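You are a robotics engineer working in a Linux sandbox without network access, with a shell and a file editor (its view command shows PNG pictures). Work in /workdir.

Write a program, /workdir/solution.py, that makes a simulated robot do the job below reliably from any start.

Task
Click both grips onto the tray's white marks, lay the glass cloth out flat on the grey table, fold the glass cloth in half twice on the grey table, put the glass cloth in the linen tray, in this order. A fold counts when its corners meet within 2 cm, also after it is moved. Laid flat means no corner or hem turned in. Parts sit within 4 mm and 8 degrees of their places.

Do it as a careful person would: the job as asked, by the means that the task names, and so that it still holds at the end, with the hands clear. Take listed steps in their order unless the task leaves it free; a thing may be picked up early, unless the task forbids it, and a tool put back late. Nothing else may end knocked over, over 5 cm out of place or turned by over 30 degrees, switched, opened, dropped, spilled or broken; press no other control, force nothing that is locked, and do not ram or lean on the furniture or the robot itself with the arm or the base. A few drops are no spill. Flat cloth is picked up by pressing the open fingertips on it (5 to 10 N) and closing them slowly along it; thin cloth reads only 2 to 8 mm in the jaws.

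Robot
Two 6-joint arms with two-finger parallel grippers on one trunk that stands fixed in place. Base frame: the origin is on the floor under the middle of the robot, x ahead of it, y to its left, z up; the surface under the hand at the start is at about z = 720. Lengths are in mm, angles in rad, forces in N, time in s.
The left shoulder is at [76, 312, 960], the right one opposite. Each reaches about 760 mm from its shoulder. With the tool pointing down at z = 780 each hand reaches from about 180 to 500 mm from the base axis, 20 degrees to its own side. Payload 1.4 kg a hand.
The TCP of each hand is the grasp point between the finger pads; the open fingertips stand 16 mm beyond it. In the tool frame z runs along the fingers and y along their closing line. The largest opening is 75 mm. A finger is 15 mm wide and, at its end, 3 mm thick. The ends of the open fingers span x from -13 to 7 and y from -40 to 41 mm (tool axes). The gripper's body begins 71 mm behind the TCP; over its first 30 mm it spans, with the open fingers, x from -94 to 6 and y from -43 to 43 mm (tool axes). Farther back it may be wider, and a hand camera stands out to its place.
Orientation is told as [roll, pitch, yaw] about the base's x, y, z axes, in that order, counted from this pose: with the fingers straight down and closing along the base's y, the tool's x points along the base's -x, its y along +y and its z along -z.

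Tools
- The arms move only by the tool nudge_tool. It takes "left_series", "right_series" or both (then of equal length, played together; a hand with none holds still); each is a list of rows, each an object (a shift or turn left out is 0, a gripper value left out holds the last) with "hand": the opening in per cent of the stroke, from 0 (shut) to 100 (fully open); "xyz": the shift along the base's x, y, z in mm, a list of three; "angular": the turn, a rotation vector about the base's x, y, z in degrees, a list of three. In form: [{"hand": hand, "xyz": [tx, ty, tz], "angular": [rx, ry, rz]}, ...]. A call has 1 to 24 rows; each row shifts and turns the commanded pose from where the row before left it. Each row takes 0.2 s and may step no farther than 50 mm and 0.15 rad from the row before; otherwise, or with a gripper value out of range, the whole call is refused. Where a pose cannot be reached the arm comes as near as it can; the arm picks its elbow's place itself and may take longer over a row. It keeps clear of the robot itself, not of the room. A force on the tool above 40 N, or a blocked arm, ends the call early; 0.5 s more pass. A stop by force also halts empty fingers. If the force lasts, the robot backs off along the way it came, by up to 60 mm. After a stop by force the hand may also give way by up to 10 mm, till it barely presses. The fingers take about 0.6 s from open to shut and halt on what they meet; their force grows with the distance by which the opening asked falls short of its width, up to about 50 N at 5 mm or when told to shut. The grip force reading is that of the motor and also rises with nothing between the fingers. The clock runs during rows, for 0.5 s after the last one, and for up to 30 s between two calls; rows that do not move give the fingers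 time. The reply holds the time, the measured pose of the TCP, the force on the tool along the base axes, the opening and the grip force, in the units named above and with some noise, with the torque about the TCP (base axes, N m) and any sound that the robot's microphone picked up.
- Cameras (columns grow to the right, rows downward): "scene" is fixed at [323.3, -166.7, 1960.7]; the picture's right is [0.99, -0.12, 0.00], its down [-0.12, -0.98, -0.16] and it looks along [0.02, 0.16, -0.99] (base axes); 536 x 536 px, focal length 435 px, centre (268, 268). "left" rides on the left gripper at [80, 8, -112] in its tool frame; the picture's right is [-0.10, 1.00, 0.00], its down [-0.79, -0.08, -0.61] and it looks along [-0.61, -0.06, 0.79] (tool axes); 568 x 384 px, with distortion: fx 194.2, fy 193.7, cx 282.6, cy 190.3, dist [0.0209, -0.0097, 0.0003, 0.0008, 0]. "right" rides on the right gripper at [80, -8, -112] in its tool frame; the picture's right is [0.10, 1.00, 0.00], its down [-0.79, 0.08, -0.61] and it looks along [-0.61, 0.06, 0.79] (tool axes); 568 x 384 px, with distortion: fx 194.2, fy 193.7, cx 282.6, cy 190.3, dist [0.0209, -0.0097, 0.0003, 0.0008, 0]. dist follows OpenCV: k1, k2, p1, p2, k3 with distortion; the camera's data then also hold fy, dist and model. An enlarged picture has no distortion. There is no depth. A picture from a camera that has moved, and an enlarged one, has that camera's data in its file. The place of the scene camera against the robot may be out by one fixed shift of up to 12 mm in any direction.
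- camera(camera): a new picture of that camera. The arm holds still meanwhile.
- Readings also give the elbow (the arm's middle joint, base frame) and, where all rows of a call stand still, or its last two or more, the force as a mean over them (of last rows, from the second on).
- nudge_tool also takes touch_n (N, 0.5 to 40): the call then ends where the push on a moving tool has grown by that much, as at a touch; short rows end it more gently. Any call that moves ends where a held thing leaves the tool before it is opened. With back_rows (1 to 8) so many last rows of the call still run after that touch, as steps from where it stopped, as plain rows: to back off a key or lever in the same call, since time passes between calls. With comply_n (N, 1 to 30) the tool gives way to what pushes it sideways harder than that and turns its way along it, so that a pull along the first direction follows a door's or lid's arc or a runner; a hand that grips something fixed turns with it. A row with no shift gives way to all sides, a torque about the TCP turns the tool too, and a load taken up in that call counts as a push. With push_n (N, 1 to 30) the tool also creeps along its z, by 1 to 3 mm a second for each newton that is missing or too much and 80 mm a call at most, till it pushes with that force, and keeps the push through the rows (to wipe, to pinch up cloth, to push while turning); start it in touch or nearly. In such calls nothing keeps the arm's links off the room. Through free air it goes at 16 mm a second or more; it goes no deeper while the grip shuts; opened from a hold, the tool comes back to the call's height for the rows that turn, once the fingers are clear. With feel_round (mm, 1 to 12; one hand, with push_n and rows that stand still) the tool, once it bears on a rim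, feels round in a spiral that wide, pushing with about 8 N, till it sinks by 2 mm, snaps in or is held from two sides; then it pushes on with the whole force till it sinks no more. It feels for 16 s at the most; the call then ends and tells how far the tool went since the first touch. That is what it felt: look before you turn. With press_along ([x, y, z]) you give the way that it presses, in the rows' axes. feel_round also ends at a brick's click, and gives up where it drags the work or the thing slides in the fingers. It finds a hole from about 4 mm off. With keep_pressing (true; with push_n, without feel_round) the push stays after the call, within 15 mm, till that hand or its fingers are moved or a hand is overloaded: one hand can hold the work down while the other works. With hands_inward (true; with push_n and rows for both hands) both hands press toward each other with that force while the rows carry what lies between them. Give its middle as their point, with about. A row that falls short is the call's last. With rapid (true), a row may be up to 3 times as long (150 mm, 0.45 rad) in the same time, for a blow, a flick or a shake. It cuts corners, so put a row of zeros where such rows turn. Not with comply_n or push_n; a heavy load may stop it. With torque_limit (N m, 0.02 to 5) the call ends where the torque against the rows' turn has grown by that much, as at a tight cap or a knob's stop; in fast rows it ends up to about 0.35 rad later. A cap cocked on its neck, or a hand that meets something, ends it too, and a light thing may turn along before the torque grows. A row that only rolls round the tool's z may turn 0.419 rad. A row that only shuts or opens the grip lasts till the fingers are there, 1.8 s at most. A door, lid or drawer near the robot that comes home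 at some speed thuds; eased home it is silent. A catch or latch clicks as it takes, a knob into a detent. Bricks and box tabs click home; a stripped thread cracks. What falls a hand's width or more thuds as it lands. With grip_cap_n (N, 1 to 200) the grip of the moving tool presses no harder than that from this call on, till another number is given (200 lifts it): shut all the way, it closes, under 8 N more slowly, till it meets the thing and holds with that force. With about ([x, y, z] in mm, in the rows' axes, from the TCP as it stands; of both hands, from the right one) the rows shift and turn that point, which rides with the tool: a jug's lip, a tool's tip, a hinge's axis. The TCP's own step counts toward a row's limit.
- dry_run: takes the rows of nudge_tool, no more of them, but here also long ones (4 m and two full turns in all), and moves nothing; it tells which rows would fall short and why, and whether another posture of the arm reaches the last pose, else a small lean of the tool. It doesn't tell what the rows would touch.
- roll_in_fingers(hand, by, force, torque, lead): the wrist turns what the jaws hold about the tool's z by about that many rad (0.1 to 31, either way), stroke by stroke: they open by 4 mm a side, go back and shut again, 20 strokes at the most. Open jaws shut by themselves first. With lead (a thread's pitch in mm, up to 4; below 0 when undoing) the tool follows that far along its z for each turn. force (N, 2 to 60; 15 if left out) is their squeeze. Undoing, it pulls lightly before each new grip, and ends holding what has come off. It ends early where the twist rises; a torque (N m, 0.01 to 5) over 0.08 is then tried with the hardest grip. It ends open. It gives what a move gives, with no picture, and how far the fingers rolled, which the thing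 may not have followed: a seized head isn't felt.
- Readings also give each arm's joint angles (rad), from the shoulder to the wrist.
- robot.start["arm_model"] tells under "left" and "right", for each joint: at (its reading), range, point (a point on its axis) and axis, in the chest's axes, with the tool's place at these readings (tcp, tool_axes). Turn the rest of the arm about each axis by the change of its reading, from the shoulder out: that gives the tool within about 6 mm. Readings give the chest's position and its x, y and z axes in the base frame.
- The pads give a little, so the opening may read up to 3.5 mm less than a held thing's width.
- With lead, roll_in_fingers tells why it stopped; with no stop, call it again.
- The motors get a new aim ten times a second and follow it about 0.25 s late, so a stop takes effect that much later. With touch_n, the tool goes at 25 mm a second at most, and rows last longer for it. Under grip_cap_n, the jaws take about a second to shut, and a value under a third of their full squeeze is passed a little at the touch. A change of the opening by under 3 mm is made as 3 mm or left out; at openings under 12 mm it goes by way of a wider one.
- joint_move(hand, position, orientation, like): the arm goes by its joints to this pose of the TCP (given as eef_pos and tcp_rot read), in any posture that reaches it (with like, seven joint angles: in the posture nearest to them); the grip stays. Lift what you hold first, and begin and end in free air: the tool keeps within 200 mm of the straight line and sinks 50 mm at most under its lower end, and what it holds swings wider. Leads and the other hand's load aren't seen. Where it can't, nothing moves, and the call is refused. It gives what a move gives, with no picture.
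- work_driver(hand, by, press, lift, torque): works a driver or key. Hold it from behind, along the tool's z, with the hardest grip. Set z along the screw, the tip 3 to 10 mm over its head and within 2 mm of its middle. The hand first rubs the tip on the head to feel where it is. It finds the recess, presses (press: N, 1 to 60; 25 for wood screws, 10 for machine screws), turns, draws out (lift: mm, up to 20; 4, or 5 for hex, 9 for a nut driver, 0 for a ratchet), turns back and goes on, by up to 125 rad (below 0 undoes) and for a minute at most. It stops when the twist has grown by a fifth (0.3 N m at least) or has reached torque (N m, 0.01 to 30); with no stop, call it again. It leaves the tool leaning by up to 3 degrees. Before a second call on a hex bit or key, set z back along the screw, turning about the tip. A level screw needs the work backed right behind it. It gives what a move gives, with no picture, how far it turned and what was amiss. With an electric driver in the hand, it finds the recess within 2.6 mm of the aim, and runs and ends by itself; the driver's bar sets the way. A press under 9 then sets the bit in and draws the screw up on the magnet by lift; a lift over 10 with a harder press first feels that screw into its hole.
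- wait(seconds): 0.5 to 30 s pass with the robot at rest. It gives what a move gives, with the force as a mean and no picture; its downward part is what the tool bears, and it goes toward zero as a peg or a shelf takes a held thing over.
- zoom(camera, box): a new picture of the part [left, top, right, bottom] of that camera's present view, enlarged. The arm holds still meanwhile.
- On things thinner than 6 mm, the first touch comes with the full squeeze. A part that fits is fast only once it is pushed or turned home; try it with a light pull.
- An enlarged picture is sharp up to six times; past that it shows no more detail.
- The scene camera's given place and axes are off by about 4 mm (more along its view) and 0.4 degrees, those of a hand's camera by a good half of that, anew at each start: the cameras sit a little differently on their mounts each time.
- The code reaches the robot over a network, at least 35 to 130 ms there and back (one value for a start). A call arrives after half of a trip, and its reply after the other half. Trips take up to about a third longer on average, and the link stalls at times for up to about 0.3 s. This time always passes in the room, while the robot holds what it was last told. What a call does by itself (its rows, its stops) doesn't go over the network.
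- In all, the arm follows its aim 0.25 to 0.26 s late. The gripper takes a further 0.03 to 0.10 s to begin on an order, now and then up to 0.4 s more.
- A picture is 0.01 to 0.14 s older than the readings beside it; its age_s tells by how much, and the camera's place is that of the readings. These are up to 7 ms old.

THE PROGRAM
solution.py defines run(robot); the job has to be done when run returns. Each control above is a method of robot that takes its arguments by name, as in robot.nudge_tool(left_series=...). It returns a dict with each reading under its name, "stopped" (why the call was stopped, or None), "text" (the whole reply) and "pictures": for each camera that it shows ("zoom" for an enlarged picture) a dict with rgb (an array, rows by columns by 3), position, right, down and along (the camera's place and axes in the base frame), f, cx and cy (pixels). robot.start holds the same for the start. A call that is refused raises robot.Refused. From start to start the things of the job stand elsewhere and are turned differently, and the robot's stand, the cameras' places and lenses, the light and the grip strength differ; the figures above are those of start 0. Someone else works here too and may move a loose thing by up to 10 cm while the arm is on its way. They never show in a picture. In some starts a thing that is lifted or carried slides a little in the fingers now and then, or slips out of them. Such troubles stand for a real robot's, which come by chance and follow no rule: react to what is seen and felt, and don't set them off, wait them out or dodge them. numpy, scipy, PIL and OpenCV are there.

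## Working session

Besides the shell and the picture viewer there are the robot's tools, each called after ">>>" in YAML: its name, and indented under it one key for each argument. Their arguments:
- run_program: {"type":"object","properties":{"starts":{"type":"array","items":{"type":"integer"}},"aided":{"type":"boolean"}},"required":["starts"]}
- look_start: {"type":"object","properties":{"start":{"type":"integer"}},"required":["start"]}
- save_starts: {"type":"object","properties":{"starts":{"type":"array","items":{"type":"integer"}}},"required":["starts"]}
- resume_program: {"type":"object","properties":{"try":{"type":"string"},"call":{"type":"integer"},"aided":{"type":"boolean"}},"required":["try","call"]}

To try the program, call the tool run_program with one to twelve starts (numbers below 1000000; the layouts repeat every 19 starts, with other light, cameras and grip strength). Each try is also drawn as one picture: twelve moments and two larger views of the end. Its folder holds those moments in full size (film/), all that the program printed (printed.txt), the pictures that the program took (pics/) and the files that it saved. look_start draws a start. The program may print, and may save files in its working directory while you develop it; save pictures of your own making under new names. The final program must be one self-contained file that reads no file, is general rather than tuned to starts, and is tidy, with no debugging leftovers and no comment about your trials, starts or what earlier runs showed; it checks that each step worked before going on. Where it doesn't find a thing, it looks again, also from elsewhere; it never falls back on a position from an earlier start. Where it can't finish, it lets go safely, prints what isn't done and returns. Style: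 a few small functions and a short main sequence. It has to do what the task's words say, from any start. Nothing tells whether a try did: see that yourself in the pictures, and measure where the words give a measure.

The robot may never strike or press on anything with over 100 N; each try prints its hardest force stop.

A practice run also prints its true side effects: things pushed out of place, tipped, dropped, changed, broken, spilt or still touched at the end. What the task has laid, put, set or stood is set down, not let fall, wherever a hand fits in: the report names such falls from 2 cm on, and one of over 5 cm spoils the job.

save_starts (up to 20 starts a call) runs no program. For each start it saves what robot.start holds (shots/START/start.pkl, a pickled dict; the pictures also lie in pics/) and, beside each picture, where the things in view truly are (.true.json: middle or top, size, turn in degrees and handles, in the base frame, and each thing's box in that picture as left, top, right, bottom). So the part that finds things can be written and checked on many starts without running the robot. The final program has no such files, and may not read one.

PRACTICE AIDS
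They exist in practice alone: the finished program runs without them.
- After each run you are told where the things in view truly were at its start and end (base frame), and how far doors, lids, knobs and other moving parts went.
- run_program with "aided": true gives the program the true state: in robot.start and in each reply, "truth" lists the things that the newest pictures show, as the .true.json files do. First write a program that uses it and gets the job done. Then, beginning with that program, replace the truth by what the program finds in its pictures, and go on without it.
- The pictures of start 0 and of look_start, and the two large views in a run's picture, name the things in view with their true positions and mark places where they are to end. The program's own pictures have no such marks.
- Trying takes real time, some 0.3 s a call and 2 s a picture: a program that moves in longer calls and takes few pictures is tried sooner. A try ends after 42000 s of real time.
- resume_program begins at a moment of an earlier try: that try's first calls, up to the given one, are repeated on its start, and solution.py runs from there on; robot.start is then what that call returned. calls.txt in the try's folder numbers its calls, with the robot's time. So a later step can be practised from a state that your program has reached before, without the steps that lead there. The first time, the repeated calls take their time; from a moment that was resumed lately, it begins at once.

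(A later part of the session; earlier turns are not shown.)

```bash
cd /workdir; cat dev/e2.py; cat x4.py s.sh b.sh nog.sh
```

```text
BOX[:] = [130, 50, 440, 260]
LANE = 340.0

def slide_tray(rig, tray, shift):
    goal = astride(rig, tray.point(-110, Tray.HALF[1] - WALL / 2, RIM + 4), tray.yaw)
    rig.jaws(["left"], 34)
    rig.travel({"left": raised(goal, 60)})
    rig.locate("left", tray.outline, yellowness)
    grasp(rig, goal, WALL)
    rig.move({"left": Pose(goal.pos + shift * heading(0), goal.rot)}, step=15)
    rig.settle({"left": Pose(goal.pos + shift * heading(0), goal.rot)}, within=4, tries=2)
    let_go(rig, ["left"])

def left_edge(rig, tray):
    points = grid(at((LANE, tray.centre[1] + 160), TABLE), (60, 90), step=0.5)
    view = rig.look(points[120, 180], 100)
    colours = np.median(view.sample(points), axis=0)
    light = colours[:, 2]
    floor = light < (np.median(light[:40]) + np.median(light[-40:])) / 2
    edge = points[0, floor.argmax(), 1]
    print("   edge", edge, colours[::40].round().tolist())
    return edge

def to_edge(rig, cloth, edge, over=26, back=75):
    centre, size, line = cloth.box()
    line = wrap(line - 90, 180)
    way = heading(line + 90)
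    end = strip_end(rig, centre + size[0] / 2 * way, line + 90)
    start = holding(rig, "left", at(end - back * way, TOUCH + 4), facing(line - 30, 10))
    approach(rig, cloth, {"left": start}, 20)
    rig.settle({"left": raised(start, 8)}, within=2, tries=2)
    rig.move({"left": raised(start, 1)}, step=8)
    rig.press({"left": start}, 6)
    offset = (end - rig.pose("left").pos) @ way
    path = [holding(rig, "left", at((LANE, y), TOUCH + 4), facing(-30, 10)) for y in (start.pos[1] + 90, (start.pos[1] + edge) / 2, edge + over - offset)]
    rig.move({"left": path}, step=15, load=6 * UP)
    for _ in range(3):
        miss = at(path[-1].pos - rig.pose("left").pos, 0)
        print("   miss", miss)
        if abs(miss[1]) < 2: break
        rig.trim["left"][:3] += 0.8 * miss
        rig.move({"left": path[-1]}, step=8, load=6 * UP)
    peek(rig, ["left"], "slid")
    rig.move({"left": [raised(rig.pose("left"), height) for height in (0, 45)]}, step=12)
    park(rig, ["left"])

def take_over_edge(rig, cloth, tray, edge, tilt=50, yaw=15, aside=-24):
    centre, size, line = cloth.box()
    print("   packet", centre, size, line)
    def jaw(out, height, opening=STROKE):
        return {"left": Pose(np.array([centre[0] + aside, edge + out, TABLE + height]) - TIP * rot[:, 2] - (opening / 2 + 1.5) * rot[:, 1], rot)}
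    for lean in (10, 15, 20, 25, 30):
        rot = tilted(facing(yaw, lean), heading(90 + yaw), tilt)
        if all(rig.reaches("left", jaw(*k)["left"]) for k in ((50, 50), (50, -35), (10, -35))): break
    print("   lean", lean)
    rig.jaws(["left"], STROKE)
    rig.travel(jaw(50, 50))
    rig.locate("left", tray.outline, yellowness)
    rig.move(jaw(50, -5))
    rig.locate("left", tray.outline, yellowness)
    peek(rig, ["left"], "out")
    rig.settle(jaw(45, -33), within=2, tries=2)
    rig.settle(jaw(11, -33), within=1.5)
    peek(rig, ["left"], "under")
    rig.move(through(jaw(15, -15), jaw(10, 3)), step=8)
    peek(rig, ["left"], "up")
    openings = (55, 35, 14)
    with suppress(Trouble):
        rig.move(through(*(jaw(8, 3, o) for o in openings)), openings=openings)
    rig.jaws(["left"], 0)
    peek(rig, ["left"], f"shut {rig.width('left')}")

def wings(rig, tag, degrees):
    save("peek", rig.robot.zoom(camera="left", box=[100, 20, 470, 280])["pictures"]["zoom"]["rgb"])
    rig.glance("left"); c = np.array(true_things(rig, "glass cloth")[0]["own_corners"])[[1, 0, 3, 2]]
    axes = np.c_[heading(degrees + 90), heading(degrees), UP]
    print("   wings", tag, "fwd,side,up", ((c - rig.read("left").pos) @ axes).round().astype(int).tolist())

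def carry(rig, tray, line=0, last=105, tilt=-8, extra=0, across=22):
    start, way = rig.pose("left").pos, heading(line + 90)
    hem = heading(line) @ rig.pose("left").rot
    lean = np.degrees(np.arctan2(hem[2], -hem[0])) + extra
    print("   lean", lean)

    def carried(place, degrees, tilt=tilt):
        ahead = heading(degrees + 90)
        return holding(rig, "left", place, tilted(facing(degrees, lean), ahead, tilt), ahead)

    def over(along, height):
        return carried(tray.point(along, across, FLOOR + TIP + height), tray.yaw - 90)

    rig.move({"left": [carried(start - 18 * way + 14 * UP, line, 20), carried(start - 36 * way + 25 * UP, line)]}, step=15)
    wings(rig, "25", line)
    rig.move({"left": [carried(start - 90 * way + 110 * UP, line)]}, step=20)
    wings(rig, "110", line)
    rig.move({"left": [carried(at(start - 160 * way, TOUCH + 200), line), carried(at(start - 180 * way, TOUCH + 295), line - 30), over(-130, 295), over(-142, 245)]}, step=20)
    wings(rig, "hang", tray.yaw - 90); peek(rig, [], "hang")
    rig.move({"left": [over(-100, 218), over(-45, 185)]}, step=14)
    wings(rig, "185", tray.yaw - 90)
    rig.move({"left": [over(last - 55, 90)]}, step=14)
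    wings(rig, "90", tray.yaw - 90); peek(rig, [], "90")
    rig.move({"left": [over(last - 12, 40)]}, step=14)
    wings(rig, "40", tray.yaw - 90)
    rig.move({"left": [over(last, 18)]}, step=14)
    rig.move({"left": [over(last + opening / 2, 18) for opening in (14, 26)]}, openings=(14, 26))
    wings(rig, "open", tray.yaw - 90)
    rig.move({"left": [over(last + 35, 18), over(last + 38, 45), over(last + 30, 90)]}, step=15)
    park(rig)

T41 = Tray(np.array([599.2, 318.4]), -4.0, ())
def first(rig):
    tray = find_tray(rig)
    shift = LANE + 108 - min(tray.point(-170, side * 125, 0)[0] for side in (-1, 1))
    slide_tray(rig, tray, shift)
    tray = find_tray(rig)
    edge = left_edge(rig, tray)
    dump(rig)
    to_edge(rig, Cloth(rig), edge)
    dump(rig)
    second(rig, edge)

def second(rig, edge, **k):
    tray = find_tray(rig)
    take_over_edge(rig, Cloth(rig), tray, edge, **k)
    dump(rig)
    carry(rig, tray)
#!/usr/bin/env python3
# x4.py devfile TESTS RUN:n [RUN:n ...] : builds with these states (picked by time), prints the calls to resume at
import sys, re, subprocess
dev, tests, *specs = sys.argv[1:]
states = {}
for spec in specs:
    run, n = spec.split(":")
    lines = [l for l in open(f"runs/{run}/log.txt") if l.startswith("STATE")]
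    line = lines[int(n) - 1 if int(n) > 0 else int(n)]
    t = float(line.split()[1]); state = eval(line[line.index("["):line.rindex("]") + 1])
    best = None
    for l in open(f"runs/{run}/calls.txt"):
        p = l.split()
        try:
            if float(p[1]) <= t + 0.001 and p[3] == "nudge_tool": best = p
        except (ValueError, IndexError): pass
    states[t] = state
    print(run, "resume at", best[:4])
open("dev/_v.py", "w").write(open(f"dev/{dev}.py").read() + f"\nSTATES = {states}\nTESTS = {tests}\n" + '''
def run(robot):
    rig = Rig(robot)
    restore(rig, STATES[min(STATES, key=lambda t: abs(t - rig.now["t"]))])
    try:
        TESTS(rig)
    except (Trouble, IndexError, TypeError, StopIteration) as t:
        import traceback; print(traceback.format_exc()[-600:])
        builtins.print("FAILED", repr(t))
        let_go(rig, HANDS)
    print("   box", Cloth(rig).box()); dump(rig)
''')
print(subprocess.run(["./b.sh", "dev/_v.py"], capture_output=True, text=True).stdout.split("\n")[0])
#!/bin/bash
# s.sh [cols] [width]: short log and montage of the latest run
R=$(ls runs | sort | tail -1 | cut -c1-3); ./l.sh $R "felt\|  end \|note\|box\|shut"; python3 mont.py m.png ${1:-5} ${2:-320} $(ls runs/${R}_*/d*peek.png 2>/dev/null) $(ls runs/${R}_*/d*cloth.png | tail -1)
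#!/bin/bash
./mk.sh src/1_core.py src/0_dev.py src/2_vision.py src/3_tray.py src/4_see.py src/5_cloth.py "$@"
#!/bin/bash
# full chain without the grips
sed 's/^        fit_grips(rig)$/        pass/' src/6_main.py > dev/_nog.py && ./b.sh dev/_nog.py
```

```bash
cd /workdir; cat src/5_cloth.py
```

```text
# ---------------------------------------------------------------- taking hold of the cloth

TOUCH = TABLE + TIP  # the TCP's height when the fingertips stand on the table
PINCH = 42.0  # the opening with which the pinch of a hem begins
MIDDLE_PINCH = 48.0  # and that of the middle line
INSET = (25.5, 7.5)  # from a corner to its pinch: along the long edge, and inward
NEAR_EDGE = 285.0  # where the spread cloth is to begin, clear of the trunk


def sight_tray(rig, tray):
    """Learn both arms' errors from the tray, in postures like those for the cloth."""
    for hand in HANDS:
        for across, z, degrees, lean in ((-190, 880, 40, 25), (-170, 830, 15, 30)):
            place = tray.point(-110, across, z)
            rig.travel({hand: holding(rig, hand, np.r_[max(place[0], 335), place[1:]], facing(degrees, lean))})
            rig.sight_fingers(hand)
            rig.locate(hand, tray.outline, yellowness)
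        park(rig, [hand])


def leaning(rig, hand, place, degrees, leans=(20, 27, 34, 41, 47, 10, 0, -10)):
    """The tool at a place with the first lean that reaches it."""
    for lean in leans:
        pose = Pose(place, facing(degrees, lean))
        if rig.reaches(hand, pose) and rig.reaches(hand, pose, 12 * UP) and rig.reaches(hand, raised(pose, 90)):
            return pose
    raise Trouble("a place on the cloth is out of reach")


def tilted(rot, way, degrees):
    """A tool's orientation with the wrist tipped along a level way."""
    return turn(np.radians(degrees) * np.cross(UP, way)) @ rot


def holding(rig, hand, place, rot, way=heading(180)):
    """The pose at a place, tilted along a way or leant as little as the reach needs."""
    for tilt, lean in sorted(product(range(-42, 46, 7), range(-25, 46, 5)), key=lambda change: 2 * change[0] ** 2 + change[1] ** 2):
        pose = Pose(place, tilted(rot, way, tilt) @ turn([0.0, -np.radians(lean), 0.0]))
        if rig.reaches(hand, pose):
            if tilt or lean: print("      holding", hand, place, tilt, lean)  # DEV
            return pose
    raise Trouble("a place for the cloth is out of reach")


def through(*stages):
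    return {h: [stage[h] for stage in stages] for h in stages[0]}


def approach(rig, cloth, goals, opening):
    """Come over a cloth that lies level, and match the hands' pictures to it."""
    rig.jaws(list(goals), opening)
    rig.travel({h: holding(rig, h, goal.pos + 120 * UP, goal.rot) for h, goal in goals.items()})
    for hand in goals:
        rig.locate(hand, cloth.outline, greenness)
    rig.move({h: raised(goal, 50) for h, goal in goals.items()})
    for hand in goals:
        rig.locate(hand, cloth.outline, greenness)


def bear_down(rig, goals, force):
    """Press the open fingertips down till they have found the table's height and slope; gives the poses in which they rest."""
    rig.settle({h: raised(goal, 8) for h, goal in goals.items()})
    rig.move({h: raised(goal, 1) for h, goal in goals.items()}, step=8)
    for _ in range(4):
        with suppress(Trouble):
            rig.press(goals, force)
        misses = [rig.rests_at(h, goal) for h, goal in goals.items()]
        print("      felt", [(round(m[0], 1), round(np.degrees(m[1]), 2)) for m in misses], [rig.now[h + "_contact_force"][2] for h in goals], [rig.pose(h).pos - goal.pos for h, goal in goals.items()])  # DEV
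        goals = {h: Pose(at(rig.pose(h).pos, goal.pos[2]), goal.rot) for h, goal in goals.items()}
        if all(abs(slope) < 0.008 and abs(height) < 2 for height, slope in misses):
            break
    return goals


def pinch(rig, goals, force=10, gather=32):
    """Press the open fingertips on the cloth, gather a pleat, take it with the weight off and lift it a little; gives the poses of the pinch."""
    goals = bear_down(rig, goals, 12)
    peek(rig, goals, "pressed")  # DEV
    narrow = max(max(rig.width(h) for h in goals) - gather, 13)
    for _ in range(6):
        with suppress(Trouble):  # a call may end as the cloth shifts under the fingers
            rig.press(goals, force)
            rig.jaws(list(goals), *np.arange(max(rig.width(h) for h in goals) - 7, narrow + 3, -7), narrow)
            break
    peek(rig, goals, "gathered")  # DEV
    with suppress(Trouble):
        rig.move({h: raised(goal, 1.5) for h, goal in goals.items()}, step=8)
    for _ in range(3):
        with suppress(Trouble):
            rig.jaws(list(goals), 0)
            break
    print("      shut", [rig.pose(h).pos - goal.pos for h, goal in goals.items()])  # DEV
    with suppress(Trouble):
        rig.move({h: raised(goal, 22) for h, goal in goals.items()}, step=15)
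    peek(rig, goals, f"pinched {[rig.width(h) for h in goals]}")  # DEV
    return goals


def check_hold(rig, hands, layers=1):
    if min(rig.width(h) for h in hands) < 1.8 * layers - 0.9:
        raise Trouble("the fingers do not hold the cloth")


def smooth_out(rig, goals, outward):
    """Set pinched hems down, and open the fingers on them so that the outer ones iron the pleats flat."""
    rig.settle({h: raised(goal, 8) for h, goal in goals.items()}, within=2, tries=2)
    rig.move({h: raised(goal, 1) for h, goal in goals.items()}, step=8)
    rig.press(goals, 5)
    openings = np.linspace(14, PINCH, 4)
    paths = {h: [Pose(goal.pos + opening / 2 * outward[h], goal.rot) for opening in openings] for h, goal in goals.items()}
    rig.move(paths, load=5 * UP, openings=openings)
    peek(rig, goals, "opened")  # DEV
    rig.move({h: [raised(rig.pose(h), height) for height in (0, 45)] for h in goals}, step=12)


# ---------------------------------------------------------------- spreading

def outward_of(corner):
    return side_of(corner.hand) * heading(corner.inward + 90)


def corner_pose(rig, hand, corner, inset=INSET):
    return leaning(rig, hand, at(corner.place - inset[0] * outward_of(corner) + inset[1] * heading(corner.inward), TOUCH), corner.inward)


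def close_look(rig, hand, corner, within):
    """Find a corner again in the hand's picture."""
    view = rig.glance(hand)
    seen = find_corners(view, corner.place, within + 45, corner.inward + np.arange(-15, 16, 3), step=0.5 if within < 30 else 1.0, by_stripe=0)
    print("   near", hand, [(round(float(k.score), 2), (k.place - corner.place)[:2].round(1).tolist(), int(k.inward), k.hand, k.hemmed) for k in seen]); save("close", view.image)  # DEV
    seen = [other for other in seen if other[3:] == corner[3:] and norm(other.place - corner.place) < within]
    if not seen:
        raise Trouble("the corner is no longer there")
    return seen[0]


def take_corner(rig, hand, corner):
    """Pinch up the hem next to a corner, with the outer finger just on its edge."""
    rig.jaws([hand], 62)
    rig.travel({hand: raised(corner_pose(rig, hand, corner), 90)})
    for _ in range(3):
        rig.jaws([hand], 62)
        rig.move({hand: raised(corner_pose(rig, hand, corner), 55)})
        corner = close_look(rig, hand, corner, 45)
        rig.settle({hand: raised(corner_pose(rig, hand, corner), 8)}, within=1.5)
        corner = close_look(rig, hand, corner, 15)
        rig.jaws([hand], PINCH)
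        goals = pinch(rig, {hand: corner_pose(rig, hand, corner)})
        if 1.2 < rig.width(hand) < 3.3:
            return goals[hand]
        smooth_out(rig, goals, {hand: outward_of(corner)})
    raise Trouble("a corner would not be pinched")


def draw_out(rig, hand, corner, target):
    """Slide a corner to another place under the open fingertips, and turn it square to the robot."""
    rig.jaws([hand], 24)
    rig.travel({hand: raised(corner_pose(rig, hand, corner), 90)})
    rig.move({hand: raised(corner_pose(rig, hand, corner), 55)})
    bear_down(rig, {hand: corner_pose(rig, hand, close_look(rig, hand, corner, 45), (23, 13))}, 8)
    rig.move({hand: leaning(rig, hand, at(target, TOUCH), 0)}, step=12, load=7 * UP)
    peek(rig, [hand], "slid")  # DEV
    rig.move({hand: [raised(rig.pose(hand), height) for height in (0, 45)]}, step=12)
    park(rig, [hand])


def tighten(rig, stage, span, most):
    """Draw the hands apart till the cloth holds them back; gives the span that keeps it just taut."""
    for span in np.arange(span + 12, most, 12):
        rig.move(stage(span), step=10)
        reached = (rig.pose("left").pos - rig.pose("right").pos)[1]
        if span - reached > 14:
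            break
    print("   span", span, round(reached, 1))  # DEV
    return reached + 5


def hang_and_lay(rig, corners, middle):
    """Lift the cloth by two corners till it hangs free, and draw it down over the table."""
    first = take_corner(rig, "right", corners["right"])
    rig.move({"right": Pose(first.pos - 20 * outward_of(corners["right"]) + 15 * UP, first.rot)}, step=15)
    take_corner(rig, "left", corners["left"])

    def both(x, height, lean, span):
        return {h: Pose(np.array([x, middle + side_of(h) * span / 2, TOUCH + height]), facing(0, lean)) for h in HANDS}

    def furthest(xs, height, lean):
        return next(x for x in xs if all(rig.reaches(h, pose) for h, pose in both(x, height, lean, span).items()))

    span = LONG - 2 * INSET[0] - PINCH - 20
    far, end = furthest(range(720, 400, -10), SHORT, 82) - 8, furthest(range(int(NEAR_EDGE), 400, 5), 0, 0) + INSET[1]
    rig.move(through(both(430, 170, 45, span - 15), both(540, SHORT, 68, span), both(far, SHORT, 82, span)), step=25)
    span = tighten(rig, lambda span: both(far, SHORT, 82, span), span, LONG - 20)
    peek(rig, [], f"hang {far} {end}")  # DEV
    rig.move(through(both(far, SHORT - 35, 80, span), both(end + 90, 90, 30, span), both(end + 5, 30, 3, span), both(end, 18, 0, span)), step=20)
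    smooth_out(rig, both(end + 2, 0, 0, span), {h: side_of(h) * heading(90) for h in HANDS})
    park(rig)


def spread_further(rig, cloth, middle):
    """Take one step toward a flat cloth."""
    corners = corner_pair(cloth.corners(), 0)
    if not corners:
        raise Trouble("no two corners lie open")
    left = corners["left"]
    if norm(left.place - corners["right"].place) < 300:
        target = left.place + 130 * heading(left.inward + 135)
        draw_out(rig, "right", left, (max(target[0], 350), target[1]))
    else:
        hang_and_lay(rig, corners, middle)


# ---------------------------------------------------------------- folding

def stripe_border(view, place, line, reach=20):
    """The point near a place where, going along a bearing, the green gives way to a stripe."""
    points = grid(at(place, CLOTH_LEVEL - 1), (reach, 6), line, 0.25)
    green = (view.sample(points, greenness) > 0).mean(1) > 0.5
    ends = np.nonzero(green[:-1] & ~green[1:])[0]
    if not len(ends):
        raise Trouble("a stripe is not in sight")
    return points[ends[0], 24]


def lopsidedness(rig, hand, line):
    """How much more cloth lies beyond a pinch of the middle line than before it."""
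    view, place = rig.glance(hand), rig.pose(hand).pos
    far, near = (stripe_border(view, place + 55 * heading(way), way, 35) for way in (line, line + 180))
    print("      lopsided", hand, round((far - place) @ heading(line), 1), round((near - place) @ heading(line), 1))  # DEV
    return (far + near - 2 * place) @ heading(line) - STRIPE


def take_middle(rig, hand, goal, line):
    """Pinch up the long middle line at one of its ends."""
    for _ in range(3):
        rig.jaws([hand], MIDDLE_PINCH)
        rig.settle({hand: raised(goal, 9)})
        goal = Pose(at(stripe_border(rig.glance(hand), goal.pos, line), TOUCH), goal.rot)
        held = pinch(rig, {hand: goal}, force=14)
        if 1.2 < rig.width(hand) < 3.3 and abs(lopsidedness(rig, hand, line)) < 10:
            return held[hand]
        print("   RETRY middle", hand, rig.width(hand))  # DEV
        smooth_out(rig, held, {hand: np.zeros(3)})
    raise Trouble("the cloth's middle would not be pinched")


def first_fold(rig, cloth, flat, middle):
    """Lift the long middle line till both halves hang together, and draw them down away from the robot."""
    ends = {h: flat[h].mean(0) for h in HANDS}
    line = bearing(ends["left"] - ends["right"]) - 90
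    goals = {h: leaning(rig, h, at(ends[h] - 14 * side_of(h) * heading(line + 90), TOUCH), line - 90 * side_of(h), (10, 0, 20)) for h in HANDS}
    approach(rig, cloth, goals, MIDDLE_PINCH)
    goals = {h: take_middle(rig, h, goal, line) for h, goal in goals.items()}
    span, end = norm(goals["left"].pos - goals["right"].pos) + 4, 500

    def both(x, height):
        places = {h: np.array([x, middle + side_of(h) * span / 2, TOUCH + height]) for h in HANDS}
        return {h: holding(rig, h, places[h], facing(-90 * side_of(h), 10)) for h in HANDS}

    rig.move(through(both(460, 185), both(end - 238, 175)), step=20)
    check_hold(rig, HANDS)
    peek(rig, [], "hang")  # DEV
    rig.move(through(*(both(end - short, height) for short, height in ((232, 166), (155, 138), (105, 108), (58, 62), (14, 18), (0, 9)))), step=15)
    rig.move(through(*(both(end + opening / 2, 8) for opening in (16, 32, 48))), openings=(16, 32, 48))
    rig.move(through(both(end + 24, 9), both(end + 22, 55)), step=15)
    park(rig)


def strip_end(rig, guess, degrees):
    """The middle of the folded cloth's end that lies near a place, looking along the cloth toward it."""
    points = grid(at(guess, CLOTH_LEVEL), (50, 110), degrees)
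    green = rig.look(guess, 120).sample(points, greenness) > 0
    across = green[:10].mean(0) > 0.8
    if across.sum() < 40:
        raise Trouble("the cloth's end is not in sight")
    last = len(green) - 1 - green[::-1, across].argmax(0)
    print("      end", last[::14] - 50)  # DEV
    return points[int(np.median(last)), 110]


def second_fold(rig, cloth):
    """Sweep up both layers of the strip's right end and roll it over onto the left one, till the fold lies at the middle."""
    centre, size, line = cloth.box()
    line = wrap(line - 90, 180)
    way, across, half = heading(line + 90), heading(line), size[0] / 2
    start = at(centre - half * way, TOUCH)

    def over(forward, height, tilt=0.0):
        return {"right": holding(rig, "right", start + forward * way + height * UP, tilted(facing(line, 15), -way, tilt), -way)}

    def stripe_at(forward):
        return (stripe_border(rig.glance("right"), start + forward * way, line, 35) - rig.pose("right").pos) @ across

    approach(rig, cloth, over(19, 1, 2.4), 52)
    rig.settle(over(19, 9, 2.4))
    stripe = stripe_at(25) + rig.pose("right").pos @ across
    stripe += 8 - pinch(rig, over(19, 1, 2.4))["right"].pos @ across  # the pinch draws the corners in a little
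    check_hold(rig, ["right"], layers=2)
    far = strip_end(rig, centre + half * way, line + 90)
    rig.move(through(over(70, 70), over(160, 140), over(half, 175)), step=20)
    start = at(far - 2 * half * way, TOUCH)
    rig.move(over(2 * half - 150, 125), step=15)
    forward = 2 * half - 66
    for _ in range(5):
        aside = stripe_at(2 * half - 20) - stripe
        start = start + ((rig.pose("right").pos - start) @ across + aside) * across
        rig.move(over(forward, 60), step=15)
        excess = (far - strip_end(rig, far - half * way, line - 90)) @ way - half + 3
        print("   at", round(forward - 2 * half), "excess", round(excess, 1), "aside", round(aside, 1), "stripe", round(stripe, 1))  # DEV
        if excess < 2.5:
            break
        forward += np.clip(1.5 * excess, 7, 30)
    start = start + (stripe_at(2 * half - 20) - stripe) * across
    rig.move(over(forward + 6, 18), step=12)
    print("   aside", round(stripe_at(2 * half - 15) - stripe, 1))  # DEV
    rig.jaws(["right"], 14, 30, 30)
    peek(rig, ["right"], "opened")  # DEV
    rig.move(through(over(forward + 41, 16), over(forward + 47, 35), over(forward + 47, 70)), step=10)
    park(rig, ["right"])


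def uncurl(rig, cloth):
    """Pin the packet with one finger, stroke its curled corners down with the other, and bend them the other way."""
    centre, size, line = cloth.box()
    line = wrap(line - 90, 180)
    way = heading(line + 90)
    end = strip_end(rig, centre + size[0] / 2 * way, line + 90)
    pin = leaning(rig, "left", at(end - 75 * way - 55 * heading(line), TOUCH + 4), line, (15, 20, 27, 10))

    def opened(opening, lift=0.0):
        return {"left": Pose(pin.pos + opening / 2 * way + lift / 2 * UP, tilted(pin.rot, -way, np.degrees(lift / opening)))}

    def stroke(openings, force, lift=0.0):
        with suppress(Trouble):
            rig.move(through(*(opened(opening, lift * min(1, opening / 25 - 0.6)) for opening in openings)), load=force * UP, openings=openings)

    approach(rig, cloth, opened(26), 26)
    pin = Pose(bear_down(rig, opened(26), 8)["left"].pos - 13 * way, pin.rot)
    stroke(np.linspace(26, 62, 6), 6, lift=3.5)
    with suppress(Trouble):
        rig.press(opened(62), 11)
    stroke((55, 48, 41, 34), 11)
    peek(rig, ["left"], "gathered")  # DEV
    stroke((42, 50, 58), 7)
    rig.move({"left": [raised(rig.pose("left"), height) for height in (0, 45)]}, step=12)
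    peek(rig, ["left"], "up")  # DEV
    park(rig, ["left"])


# ---------------------------------------------------------------- putting it away

ASIDE = Pose(np.array([340.0, -335.0, 1020.0]), facing(0, 28))  # where the right hand leaves room for the left one


def slide(rig, cloth, target):
    """Push the packet to a place under the fingertips, and turn it square to the robot."""
    centre, _, line = cloth.box()
    start = holding(rig, "right", at(centre, TOUCH + 4), facing(wrap(line - 90, 180) + 45, 10))
    approach(rig, cloth, {"right": start}, 20)
    rig.settle({"right": raised(start, 8)}, within=2, tries=2)
    rig.move({"right": raised(start, 1)}, step=8)
    rig.press({"right": start}, 6)
    rig.move({"right": holding(rig, "right", at(target, TOUCH + 4), facing(45, 10))}, step=15, load=6 * UP)
    rig.move({"right": [raised(rig.pose("right"), height) for height in (0, 45)]}, step=12)
    park(rig, ["right"])


def find_mouth(view, place, line):
    """Where the table shows under the bottom layer's edge: the middle of that gap, its width and its height."""
    points = grid(at(place, TABLE), (25, 40), line - 90, 0.5)
    light = ndimage.uniform_filter(view.sample(points, lightness), (1, 3))
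    cloth = (view.sample(points, greenness) > 0) | (light > 1.2 * np.minimum.accumulate(light) + 6)
    cloth[-1] = True
    depths, columns = ndimage.median_filter(cloth.argmax(0) / 2, 5), np.arange(points.shape[1])
    flat = np.abs(depths - np.percentile(depths, 30)) < 4
    for _ in range(4):
        edge = np.polyval(np.polyfit(columns[flat], depths[flat], 1), columns)
        flat = np.abs(depths - edge) < 1.5 * np.median(np.abs(depths - edge)) + 0.3
    gap = biggest(depths - edge > 3.5)
    middle = int(columns[gap].mean()) if gap.any() else len(columns) // 2
    im = view.sample(points); im[(2 * depths).astype(int), columns] = (255, 0, 0); im[np.clip(2 * edge, 0, 100).astype(int), columns] = np.where(gap[:, None], (255, 255, 0), (0, 0, 255)); save("peek", cv2.resize(im[::-1], None, fx=2, fy=2, interpolation=cv2.INTER_NEAREST))  # DEV
    print("      mouth", round(edge[middle] - 25, 1), middle / 2 - 40, "wide", gap.sum() / 2, "high", round((depths - edge).max(), 1))  # DEV
    return points[0, middle] + edge[middle] * heading(line - 90), gap.sum() / 2, (depths - edge).max()


def raise_arch(rig, cloth, end, line):
    """Gather all four layers into an arch behind their loose end, while the left camera watches; gives the arch's mouth."""
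    across, roll = heading(line), 2.0
    pin = Pose(at(end - 32 * heading(line + 90) - 8 * across, TOUCH + 4), facing(line + 90, 38))
    approach(rig, cloth, {"right": pin}, STROKE)
    for _ in range(4):
        rig.settle({"right": raised(pin, 10)}, within=2)
        rig.move({"right": raised(pin, 1)}, step=8)
        rig.press({"right": Pose(pin.pos, tilted(pin.rot, -across, roll))}, 14)
        rig.rests_at("right", pin, fingers=1)
        before = rig.pose("right").pos
        rig.jolted.add("right")
        for openings in ((70, 65, 60, 56), (51,)):
            with suppress(Trouble):
                rig.jaws(["right"], *openings, push_n=25, press_along=[0, 0, -1], keep_pressing=True)
            mouth, width, height = find_mouth(rig.peer("left", end, 45), end, line)
            print("   arch w", rig.width("right"), "roll", round(roll, 1), rig.now["right_contact_force"], rig.now["right_ft_torque"][1], (rig.pose("right").pos - before).round(1))  # DEV
            if width > 15 and height > 10:
                return mouth
        roll += 0.22 * (rig.pose("right").pos - before) @ across  # the hand drifts toward the finger that bears more
        leave_arch(rig, line)
    raise Trouble("the packet's end would not rise")


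def leave_arch(rig, line):
    """Open the right hand on the arch, which irons it, and lift that hand."""
    with suppress(Trouble):
        rig.jaws(["right"], 63, 69, STROKE)
    pose = rig.pose("right")
    rig.steer({"right": [raised(rig.aim["right"], 20), raised(rig.aim["right"], 30)]}, step=10)
    rig.travel({"right": Pose(pose.pos - 25 * heading(line + 90) + 45 * UP, pose.rot)})


def take_packet(rig, cloth):
    """Put a finger of the left hand under the arched loose end, and take all four layers by their faces; gives the packet's bearing."""
    centre, size, line = cloth.box()
    line = wrap(line - 90, 180)
    way, rot = heading(line + 90), tilted(facing(line), heading(line + 90), 45)
    end = strip_end(rig, centre + size[0] / 2 * way, line + 90)

    def wedge(place, height=0.0, opening=44.0):
        return {"left": Pose(at(place, TABLE + height) - TIP * rot[:, 2] - (opening / 2 + 3) * rot[:, 1], rot)}

    watch = end + 50 * heading(line) + 25 * way
    approach(rig, cloth, wedge(watch), 44)
    rig.settle(wedge(watch, 8), within=2, tries=2)
    rig.press(wedge(watch), 4)
    rig.rests_at("left", wedge(watch)["left"], fingers=1)
    mouth = raise_arch(rig, cloth, end, line)
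    rig.move(wedge(watch, 8), step=10)
    rig.settle(wedge(mouth + 8 * way, 4))
    rig.press(wedge(mouth + 8 * way), 3)
    rig.move(wedge(mouth - 18 * way), step=8, load=2 * UP + 2 * way)
    peek(rig, ["left"], f"in {(rig.pose('left').pos - wedge(mouth - 18 * way)['left'].pos).round(1)}")  # DEV
    with suppress(Trouble):
        rig.move(through(*(wedge(mouth - 16 * way, *stage) for stage in ((4, 33), (7, 21), (9, 10)))), openings=(33, 21, 10))
    rig.jaws(["left"], 0)
    leave_arch(rig, line)
    rig.travel({"right": ASIDE})
    peek(rig, ["left"], f"alone {rig.width('left')}")  # DEV
    if not 3.5 < rig.width("left") < 5.5:
        rig.jaws(["left"], 25)
        rig.move(wedge(mouth + 25 * way, 12, 25), step=12)
        raise Trouble("the fingers do not hold all four layers")
    return line


def stow(rig, cloth, tray):
    """Let the packet hang from its loose end, and draw it down into the tray."""
    line = take_packet(rig, cloth)
    start, way = rig.pose("left").pos, heading(line + 90)

    def carried(place, degrees, tilt=-15):  # with the wrist tipped back, the corners cannot fold under
        ahead = heading(degrees + 90)
        return holding(rig, "left", place, tilted(facing(degrees), ahead, tilt), ahead)

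    def over(along, height, tilt=-15):
        return carried(tray.point(along, 10, FLOOR + TIP + height), tray.yaw - 90, tilt)

    rig.move({"left": [carried(start - 10 * way + 35 * UP, line, 10), carried(start - 40 * way + 110 * UP, line),
                       carried(at(start - 50 * way, TOUCH + 200), line - 25), carried(at(start - 50 * way, TOUCH + 285), line - 60),
                       carried(at((start + tray.point(-80, 0, 0)) / 2, TOUCH + 300), tray.yaw - 90), over(-90, 295), over(-122, 265)]}, step=20)
    peek(rig, ["left"], "hang")  # DEV
    check_hold(rig, ["left"], layers=2)
    rig.move({"left": [over(-120, 220), over(-80, 185), over(38, 85), over(82, 40), over(97, 22, -10)]}, step=14)
    peek(rig, ["left"], "low")  # DEV
    rig.move({"left": [over(97 + opening / 2, 22, -10) for opening in (14, 26)]}, openings=(14, 26))
    rig.move({"left": [over(112, 45), over(112, 90)]}, step=15)
    park(rig)
```

```bash
cd /workdir; cat src/4_see.py src/6_main.py src/2_vision.py
```

```text
# ---------------------------------------------------------------- seeing the cloth

CLOTH_LEVEL = TABLE + 2
LONG, SHORT = 492.0, 338.0
STRIPE, PERIOD = 14.0, 84.5  # white stripes run along the long side, the first one on its very edge

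Corner = namedtuple("Corner", "score place inward hand hemmed")
Corner.__doc__ = "A corner that lies open. Looking inward along its short edge, it is on the side of that hand."


def side_of(hand):
    return 1 if hand == "left" else -1


def box_means(image, step):
    """A function that gives, for each cell, the mean over a box at given distances (mm) from it."""
    pad = int(100 / step)
    sums = cv2.integral(np.pad(image.astype(np.float32), pad, mode="edge"))

    def mean(rows, cols):
        (top, bottom), (left, right) = (sorted(round(mm / step) + pad for mm in span) for span in (rows, cols))
        part = lambda row, col: sums[row:row + image.shape[0], col:col + image.shape[1]]
        return (part(bottom, right) - part(top, right) - part(bottom, left) + part(top, left)) / ((bottom - top) * (right - left))

    return mean


def find_corners(view, centre, half, bearings, step=2.0, by_stripe=0.5):
    """Corners of the cloth: a square green patch with bare table beyond it, told apart by the nearest stripe."""
    found = []
    for inward in bearings:
        points = grid(at(centre, CLOTH_LEVEL), half, inward, step)
        green, light = box_means(view.sample(points, greenness) > 0, step), box_means(view.sample(points, lightness) + 1, step)
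        for hand in HANDS:
            way = -side_of(hand) * np.array([1, 1])
            square = (green((0, 12), way * (0, 44)) + green((0, 16), way * (0, 10)) - 1 - green((-10, 0), way * (0, 44))
                      - 2 * green((-26, -10), way * (-10, 44)) - green((-10, 16), way * (-10, 0)))
            bare = np.maximum(light((-26, -18), way * (2, 42)), light((-12, -2), way * (-12, -4)))
            hem = light((-10, -4), way * (2, 42)) / bare - 1
            stripe = green((20, 58), way * (2, 30)) - green((72, 82), way * (2, 30))
            for hemmed, score in ((True, square - 5 * np.maximum(0.09 - hem, 0)), (False, square - by_stripe * (1 - stripe) - 5 * np.maximum(hem - 0.05, 0))):
                for cell in np.argwhere((score > 0.6) & (score == ndimage.maximum_filter(score, 9))):
                    place = points[tuple(cell)] - step / 2 * (heading(inward) + heading(inward + 90)) - hemmed * STRIPE * heading(inward)
                    found.append(Corner(score[tuple(cell)], place, wrap(inward), hand, hemmed))
    best = []
    for corner in sorted(found, key=lambda corner: -corner.score):
        if all(norm(corner.place - other.place) > 30 for other in best):
            best.append(corner)
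    return best


class Cloth:
    """The cloth as the scene camera shows it."""

    def __init__(self, rig, centre=(480, -20), half=(330, 540)):
        points = grid(at(centre, CLOTH_LEVEL), half, step=3)
        green = rig.look(centre, max(half)).sample(points, greenness) > 0
        green = biggest(ndimage.binary_dilation(ndimage.binary_opening(green), iterations=4)) & green
        if green.sum() < 500:
            raise Trouble("the cloth is not in sight")
        low, high = points[green].min(0), points[green].max(0)
        self.middle, self.half = (low + high) / 2, (high - low)[:2] / 2 + 45
        self.view = rig.look(self.middle, self.half.max())
        self.points = grid(self.middle, self.half)
        self.green = self.view.sample(self.points, greenness)
        self.mask = self.silhouette()
        save("cloth", (self.view.sample(self.points) * np.where(self.mask & ~ndimage.binary_erosion(self.mask), 0, 1)[..., None])[::-1, ::-1]); true_corners(rig)  # DEV

    def silhouette(self):
        """Green, and what is next to it and lighter than the table."""
        green = biggest(ndimage.binary_dilation(self.green > 0, iterations=10)) & (self.green > 0)
        gap, colours = ndimage.distance_transform_edt(~green), self.view.sample(self.points)
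        light = lightness(colours)
        table = (gap > 22) & (np.ptp(colours, axis=2) < 0.15 * light) & (light > 0.6 * np.median(light[gap > 22]))
        ground = ndimage.gaussian_filter(light * table, 20) / (ndimage.gaussian_filter(table * 1.0, 20) + 1e-6)
        mask = ndimage.binary_closing(green | (gap < 18) & (light > 1.07 * ground), iterations=3)
        return biggest(ndimage.binary_opening(ndimage.binary_fill_holes(mask), iterations=2))

    def outline(self, view):
        """The borders of the green, for a cloth that lies level."""
        places, normals = borders(self.green)
        points = self.points[0, 0] + np.c_[places[:, ::-1], np.zeros(len(places))]
        return points, np.c_[normals[:, 0], -normals[:, 1], np.zeros(len(places))]

    def corners(self):
        found = find_corners(self.view, self.middle, norm(self.half), range(0, 360, 6))
        print("   corners", [(round(float(k.score), 2), k.place[:2].astype(int).tolist(), int(k.inward), k.hand, k.hemmed) for k in found])  # DEV
        return found

    def flat_corners(self):
        """The near and the far corner on each hand's side, if the cloth lies flat and square to the robot."""
        corners = self.corners()
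        near, far = corner_pair(corners, 0), corner_pair(corners, 180)
        if near and far:
            ring = np.array([near["left"].place, near["right"].place, far["left"].place, far["right"].place])
            sides, diagonals = norm(ring - np.roll(ring, -1, 0), axis=1), norm(ring[:2] - ring[2:], axis=1)
            area = (self.green > 0).sum() / (LONG * (SHORT - 4 * STRIPE))
            print("   flat?", sides, diagonals, round(area, 3))  # DEV
            if np.abs(sides - [LONG, SHORT] * 2).max() < 22 and np.ptp(diagonals) < 35 and area > 0.93:
                return {"left": ring[[0, 3]], "right": ring[[1, 2]]}

    def middle_line(self, near, far):
        """The ends of the line that halves the stripes, judged where these lie smoothest."""
        points = grid((near + far) / 2, (SHORT / 2, LONG / 2 + 25), bearing(far - near))
        green = ndimage.binary_opening(self.view.sample(points, greenness) > 0, iterations=2)
        first, last = green.argmax(1), green.shape[1] - 1 - green[:, ::-1].argmax(1)
        rows = np.nonzero(green.sum(1) > 0.9 * LONG)[0]
        lengths = (last - first)[rows]
        fit = np.polyfit(rows, (first + last)[rows] / 2, 1, w=1 / (1 + ((np.percentile(lengths, 80) - lengths) / 4) ** 2))
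        print("   lengths", lengths[::25], "middles", ((first + last)[rows] / 2 - np.polyval(fit, rows))[::25], np.polyval(fit, [0, SHORT]) - (green.shape[1] - 1) / 2)  # DEV
        across = heading(bearing(far - near) + 90)
        return [end + (np.polyval(fit, row) - (green.shape[1] - 1) / 2) * across for end, row in ((near, 0), (far, SHORT))]

    def box(self):
        """The middle, the sides (long one first) and the bearing of the smallest rectangle round the green."""
        centre, size, angle = cv2.minAreaRect(self.points[ndimage.binary_opening(self.green > 0, iterations=2)][:, :2].astype(np.float32))
        return at(centre, CLOTH_LEVEL), sorted(size)[::-1], wrap(angle + 90 * (size[0] < size[1]), 180)


def corner_pair(corners, degrees):
    """The corners of a long edge for both hands, where the cloth lies beyond that edge toward a bearing."""
    turned = [corner for corner in corners if abs(wrap(corner.inward - degrees)) < 50]
    for first in turned:
        for second in turned:
            apart = (first.place - second.place) @ heading(degrees + 90) * side_of(first.hand)
            if first.score > 0.8 and first.hand != second.hand and first.hemmed == second.hemmed and apart > 150:
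                return {first.hand: first, second.hand: second}


# ---------------------------------------------------------------- the job

def fold_and_stow(rig):
    """Look at the cloth and take the step that its shape calls for, till it lies folded in the tray."""
    sight_tray(rig, find_tray(rig))
    folds = 0
    for _ in range(12):
        try:
            tray, cloth = find_tray(rig), Cloth(rig)
            dump(rig)  # DEV
            centre, size, line = cloth.box()
            middle = min(-60, tray.right_edge() - 300)
            print("   box", centre, np.array(size), round(line, 1), "folds", folds)  # DEV
            if folds >= 2 and np.abs(np.array(size) - (250, 152)).max() < 30:
                if tray.level_under(centre) == FLOOR:
                    return
                if folds == 2:
                    folds = 3
                    print("STEP uncurl")  # DEV
                    uncurl(rig, cloth)
                    continue
                target = at((410, tray.right_edge() - 300), CLOTH_LEVEL)
                if norm(centre - target) > 25 or abs(wrap(line - 90, 180)) > 10:
                    print("STEP slide")  # DEV
                    slide(rig, cloth, target)
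                    continue
                print("STEP stow")  # DEV
                stow(rig, cloth, tray)
            elif folds and np.abs(np.array(size) - (494, 155)).max() < 30:
                folds = 2
                print("STEP fold2")  # DEV
                second_fold(rig, cloth)
            elif flat := cloth.flat_corners():
                folds = 1
                print("STEP fold1")  # DEV
                first_fold(rig, cloth, flat, middle)
            else:
                if folds: raise SystemError  # DEV
                folds = 0
                print("STEP spread")  # DEV
                spread_further(rig, cloth, middle)
        except Trouble as trouble:
            print(f"Looking again: {trouble}.")
            if "no two corners" in str(trouble): break  # DEV
            let_go(rig, HANDS)
        except SystemError: break  # DEV
    raise Trouble("the cloth is not folded in the tray")


def run(robot):
    rig = Rig(robot)
    try:
        park(rig)
        fit_grips(rig)
        fold_and_stow(rig)
    except Trouble as trouble:
        builtins.print("FAILED", trouble)  # DEV
        let_go(rig, HANDS)

# ---------------------------------------------------------------- pictures

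class View:
    """A picture, freed of distortion and colour cast, with its camera."""

    def __init__(self, picture):
        self.centre = np.array(picture["position"], float)
        self.axes = np.array([picture["right"], picture["down"], picture["along"]], float).T
        self.focal = np.array([picture["f"], picture.get("fy", picture["f"])])
        self.middle = np.array([picture["cx"], picture["cy"]]) - 0.5
        rgb = picture["rgb"]
        if "dist" in picture:
            lens = np.array([[self.focal[0], 0, self.middle[0]], [0, self.focal[1], self.middle[1]], [0, 0, 1]])
            rgb = cv2.undistort(rgb, lens, np.array(picture["dist"], float))
        image = cv2.GaussianBlur(rgb.astype(np.float32), (0, 0), 0.7)
        some = image.reshape(-1, 3)[::5]
        grey = some[(np.ptp(some, axis=1) < 0.22 * some.max(1)) & (some.max(1) > 70)]
        cast = np.median(grey / grey.mean(1, keepdims=True), axis=0) if len(grey) > 200 else np.ones(3)
        self.image = (image / cast).astype(np.float32)
        self.scored = {None: self.image}

    def moved(self, pivot, change):
        """The same picture with its camera shifted, and turned about a pivot."""
        view, spin = copy.copy(self), turn(change[3:])
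        view.centre, view.axes = pivot + change[:3] + spin @ (self.centre - pivot), spin @ self.axes
        return view

    def pixels(self, points):
        local = (np.asarray(points, float) - self.centre) @ self.axes
        return local[..., :2] / np.maximum(local[..., 2:], 1.0) * self.focal + self.middle

    def sample(self, points, score=None):
        """The picture's colours, or a score of them, at a two-dimensional array of points."""
        where = self.pixels(points).astype(np.float32)
        if score not in self.scored:
            self.scored[score] = score(self.image)
        return cv2.remap(self.scored[score], where[..., 0], where[..., 1], cv2.INTER_LINEAR)


def grid(centre, half, degrees=0.0, step=1.0):
    """Level points round a centre, out to half[0] along a bearing and half[1] across it."""
    along, across = (np.arange(-reach, reach + step / 2, step) for reach in np.broadcast_to(half, 2))
    return centre + along[:, None, None] * heading(degrees) + across[None, :, None] * heading(degrees + 90)


def greenness(image):
    return (image[..., 1] - image[..., 0]) / (image[..., 1] + image[..., 0] + 20) - 0.09


def lightness(image):
    return image.mean(-1)


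def saturation(image):
    return (image[..., 1] - image[..., 2]) / (image[..., 1] + image[..., 2] + 20)


def yellow_hue(image):
    red, green, blue = np.moveaxis(image, -1, 0)
    return np.minimum(saturation(image) - 0.07, (0.4 * (green - blue) - np.abs(red - 1.08 * green)) / (green + 20))


def tray_colour(image):
    colours = image[yellow_hue(image) > 0]
    if len(colours) < 500:
        raise Trouble("the tray is not in sight")
    return np.median(colours[colours[:, 1] > 0.75 * np.percentile(colours[:, 1], 95)], axis=0)


def yellowness(image):
    _, green, blue = tray_colour(image)
    return np.minimum(2 * yellow_hue(image), 0.4 * ((image[..., 1] - image[..., 2]) / (green - blue) - 0.4))


def darkness(image):
    return np.minimum(0.58 - image[..., 1] / tray_colour(image)[1], 0.32 - saturation(image))


def biggest(mask):
    labels, count = ndimage.label(mask)
    return labels == 1 + np.argmax(np.bincount(labels.ravel())[1:]) if count else mask


def borders(score):
    """Where a score changes sign: places as (column, row), and unit normals that point uphill."""
    inside = score > 0
    rows, cols = np.nonzero(inside & ~ndimage.binary_erosion(inside, border_value=1))
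    slopes = np.gradient(cv2.GaussianBlur(np.tanh(12 * score), (0, 0), 1.5))
    normals = np.c_[slopes[1][rows, cols], slopes[0][rows, cols]]
    normals /= norm(normals, axis=1, keepdims=True) + 1e-9
    return np.c_[cols, rows] - 0.45 * normals, normals


def clear_of_fingers(view, pose, width, places):
    """Which places of a hand's picture are neither at its margin nor at the gripper."""
    tip = view.pixels(pose.pos + TIP * pose.rot[:, 2])
    across, below = (places - tip).T
    inside = (places > 5).all(1) & (places < np.array(view.image.shape[1::-1]) - 6).all(1)
    return inside & ((below < -8) | (np.abs(across) > 0.72 * width + 20 + 1.05 * below))


def drawn(view, points, tangents):
    """An anticlockwise outline as a view shows it: places and inward normals."""
    places = view.pixels(points)
    along = view.pixels(points + tangents) - places
    return places, np.c_[along[:, 1], -along[:, 0]] / (norm(along, axis=1, keepdims=True) + 1e-9)


def align(places, normals, draw, prior, blur=1.0):
    """Fit draw(change) -> (places, normals) to seen borders: the change, its covariance, the number that fit."""
    root = np.linalg.cholesky(prior)
    guess = np.zeros(len(root))
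    for gate in (40, 28, 20, 14, 10, 7, 5, 4, 3, 2.5, 2, 2):
        model, front = draw(root @ guess)
        weight = 2.0 * gate + 4
        far, near = cKDTree(np.c_[model, weight * front]).query(np.c_[places, weight * normals])
        miss = ((places - model[near]) * front[near]).sum(1)
        trust = (far < 1.5 * gate + 4) / (1 + (2.5 * miss / gate) ** 2) ** 2 / (blur * (1.0 + gate)) ** 2
        slopes = np.array([((draw(root @ guess + 0.01 * way)[0] - model)[near] * front[near]).sum(1) * 100 for way in root.T])
        certainty = (slopes * trust) @ slopes.T + np.eye(len(root))
        guess += np.linalg.solve(certainty, (slopes * trust) @ miss - guess)
    return root @ guess, root @ np.linalg.solve(certainty, root.T), int(((np.abs(miss) < 1.5) & (far < 7)).sum())
```

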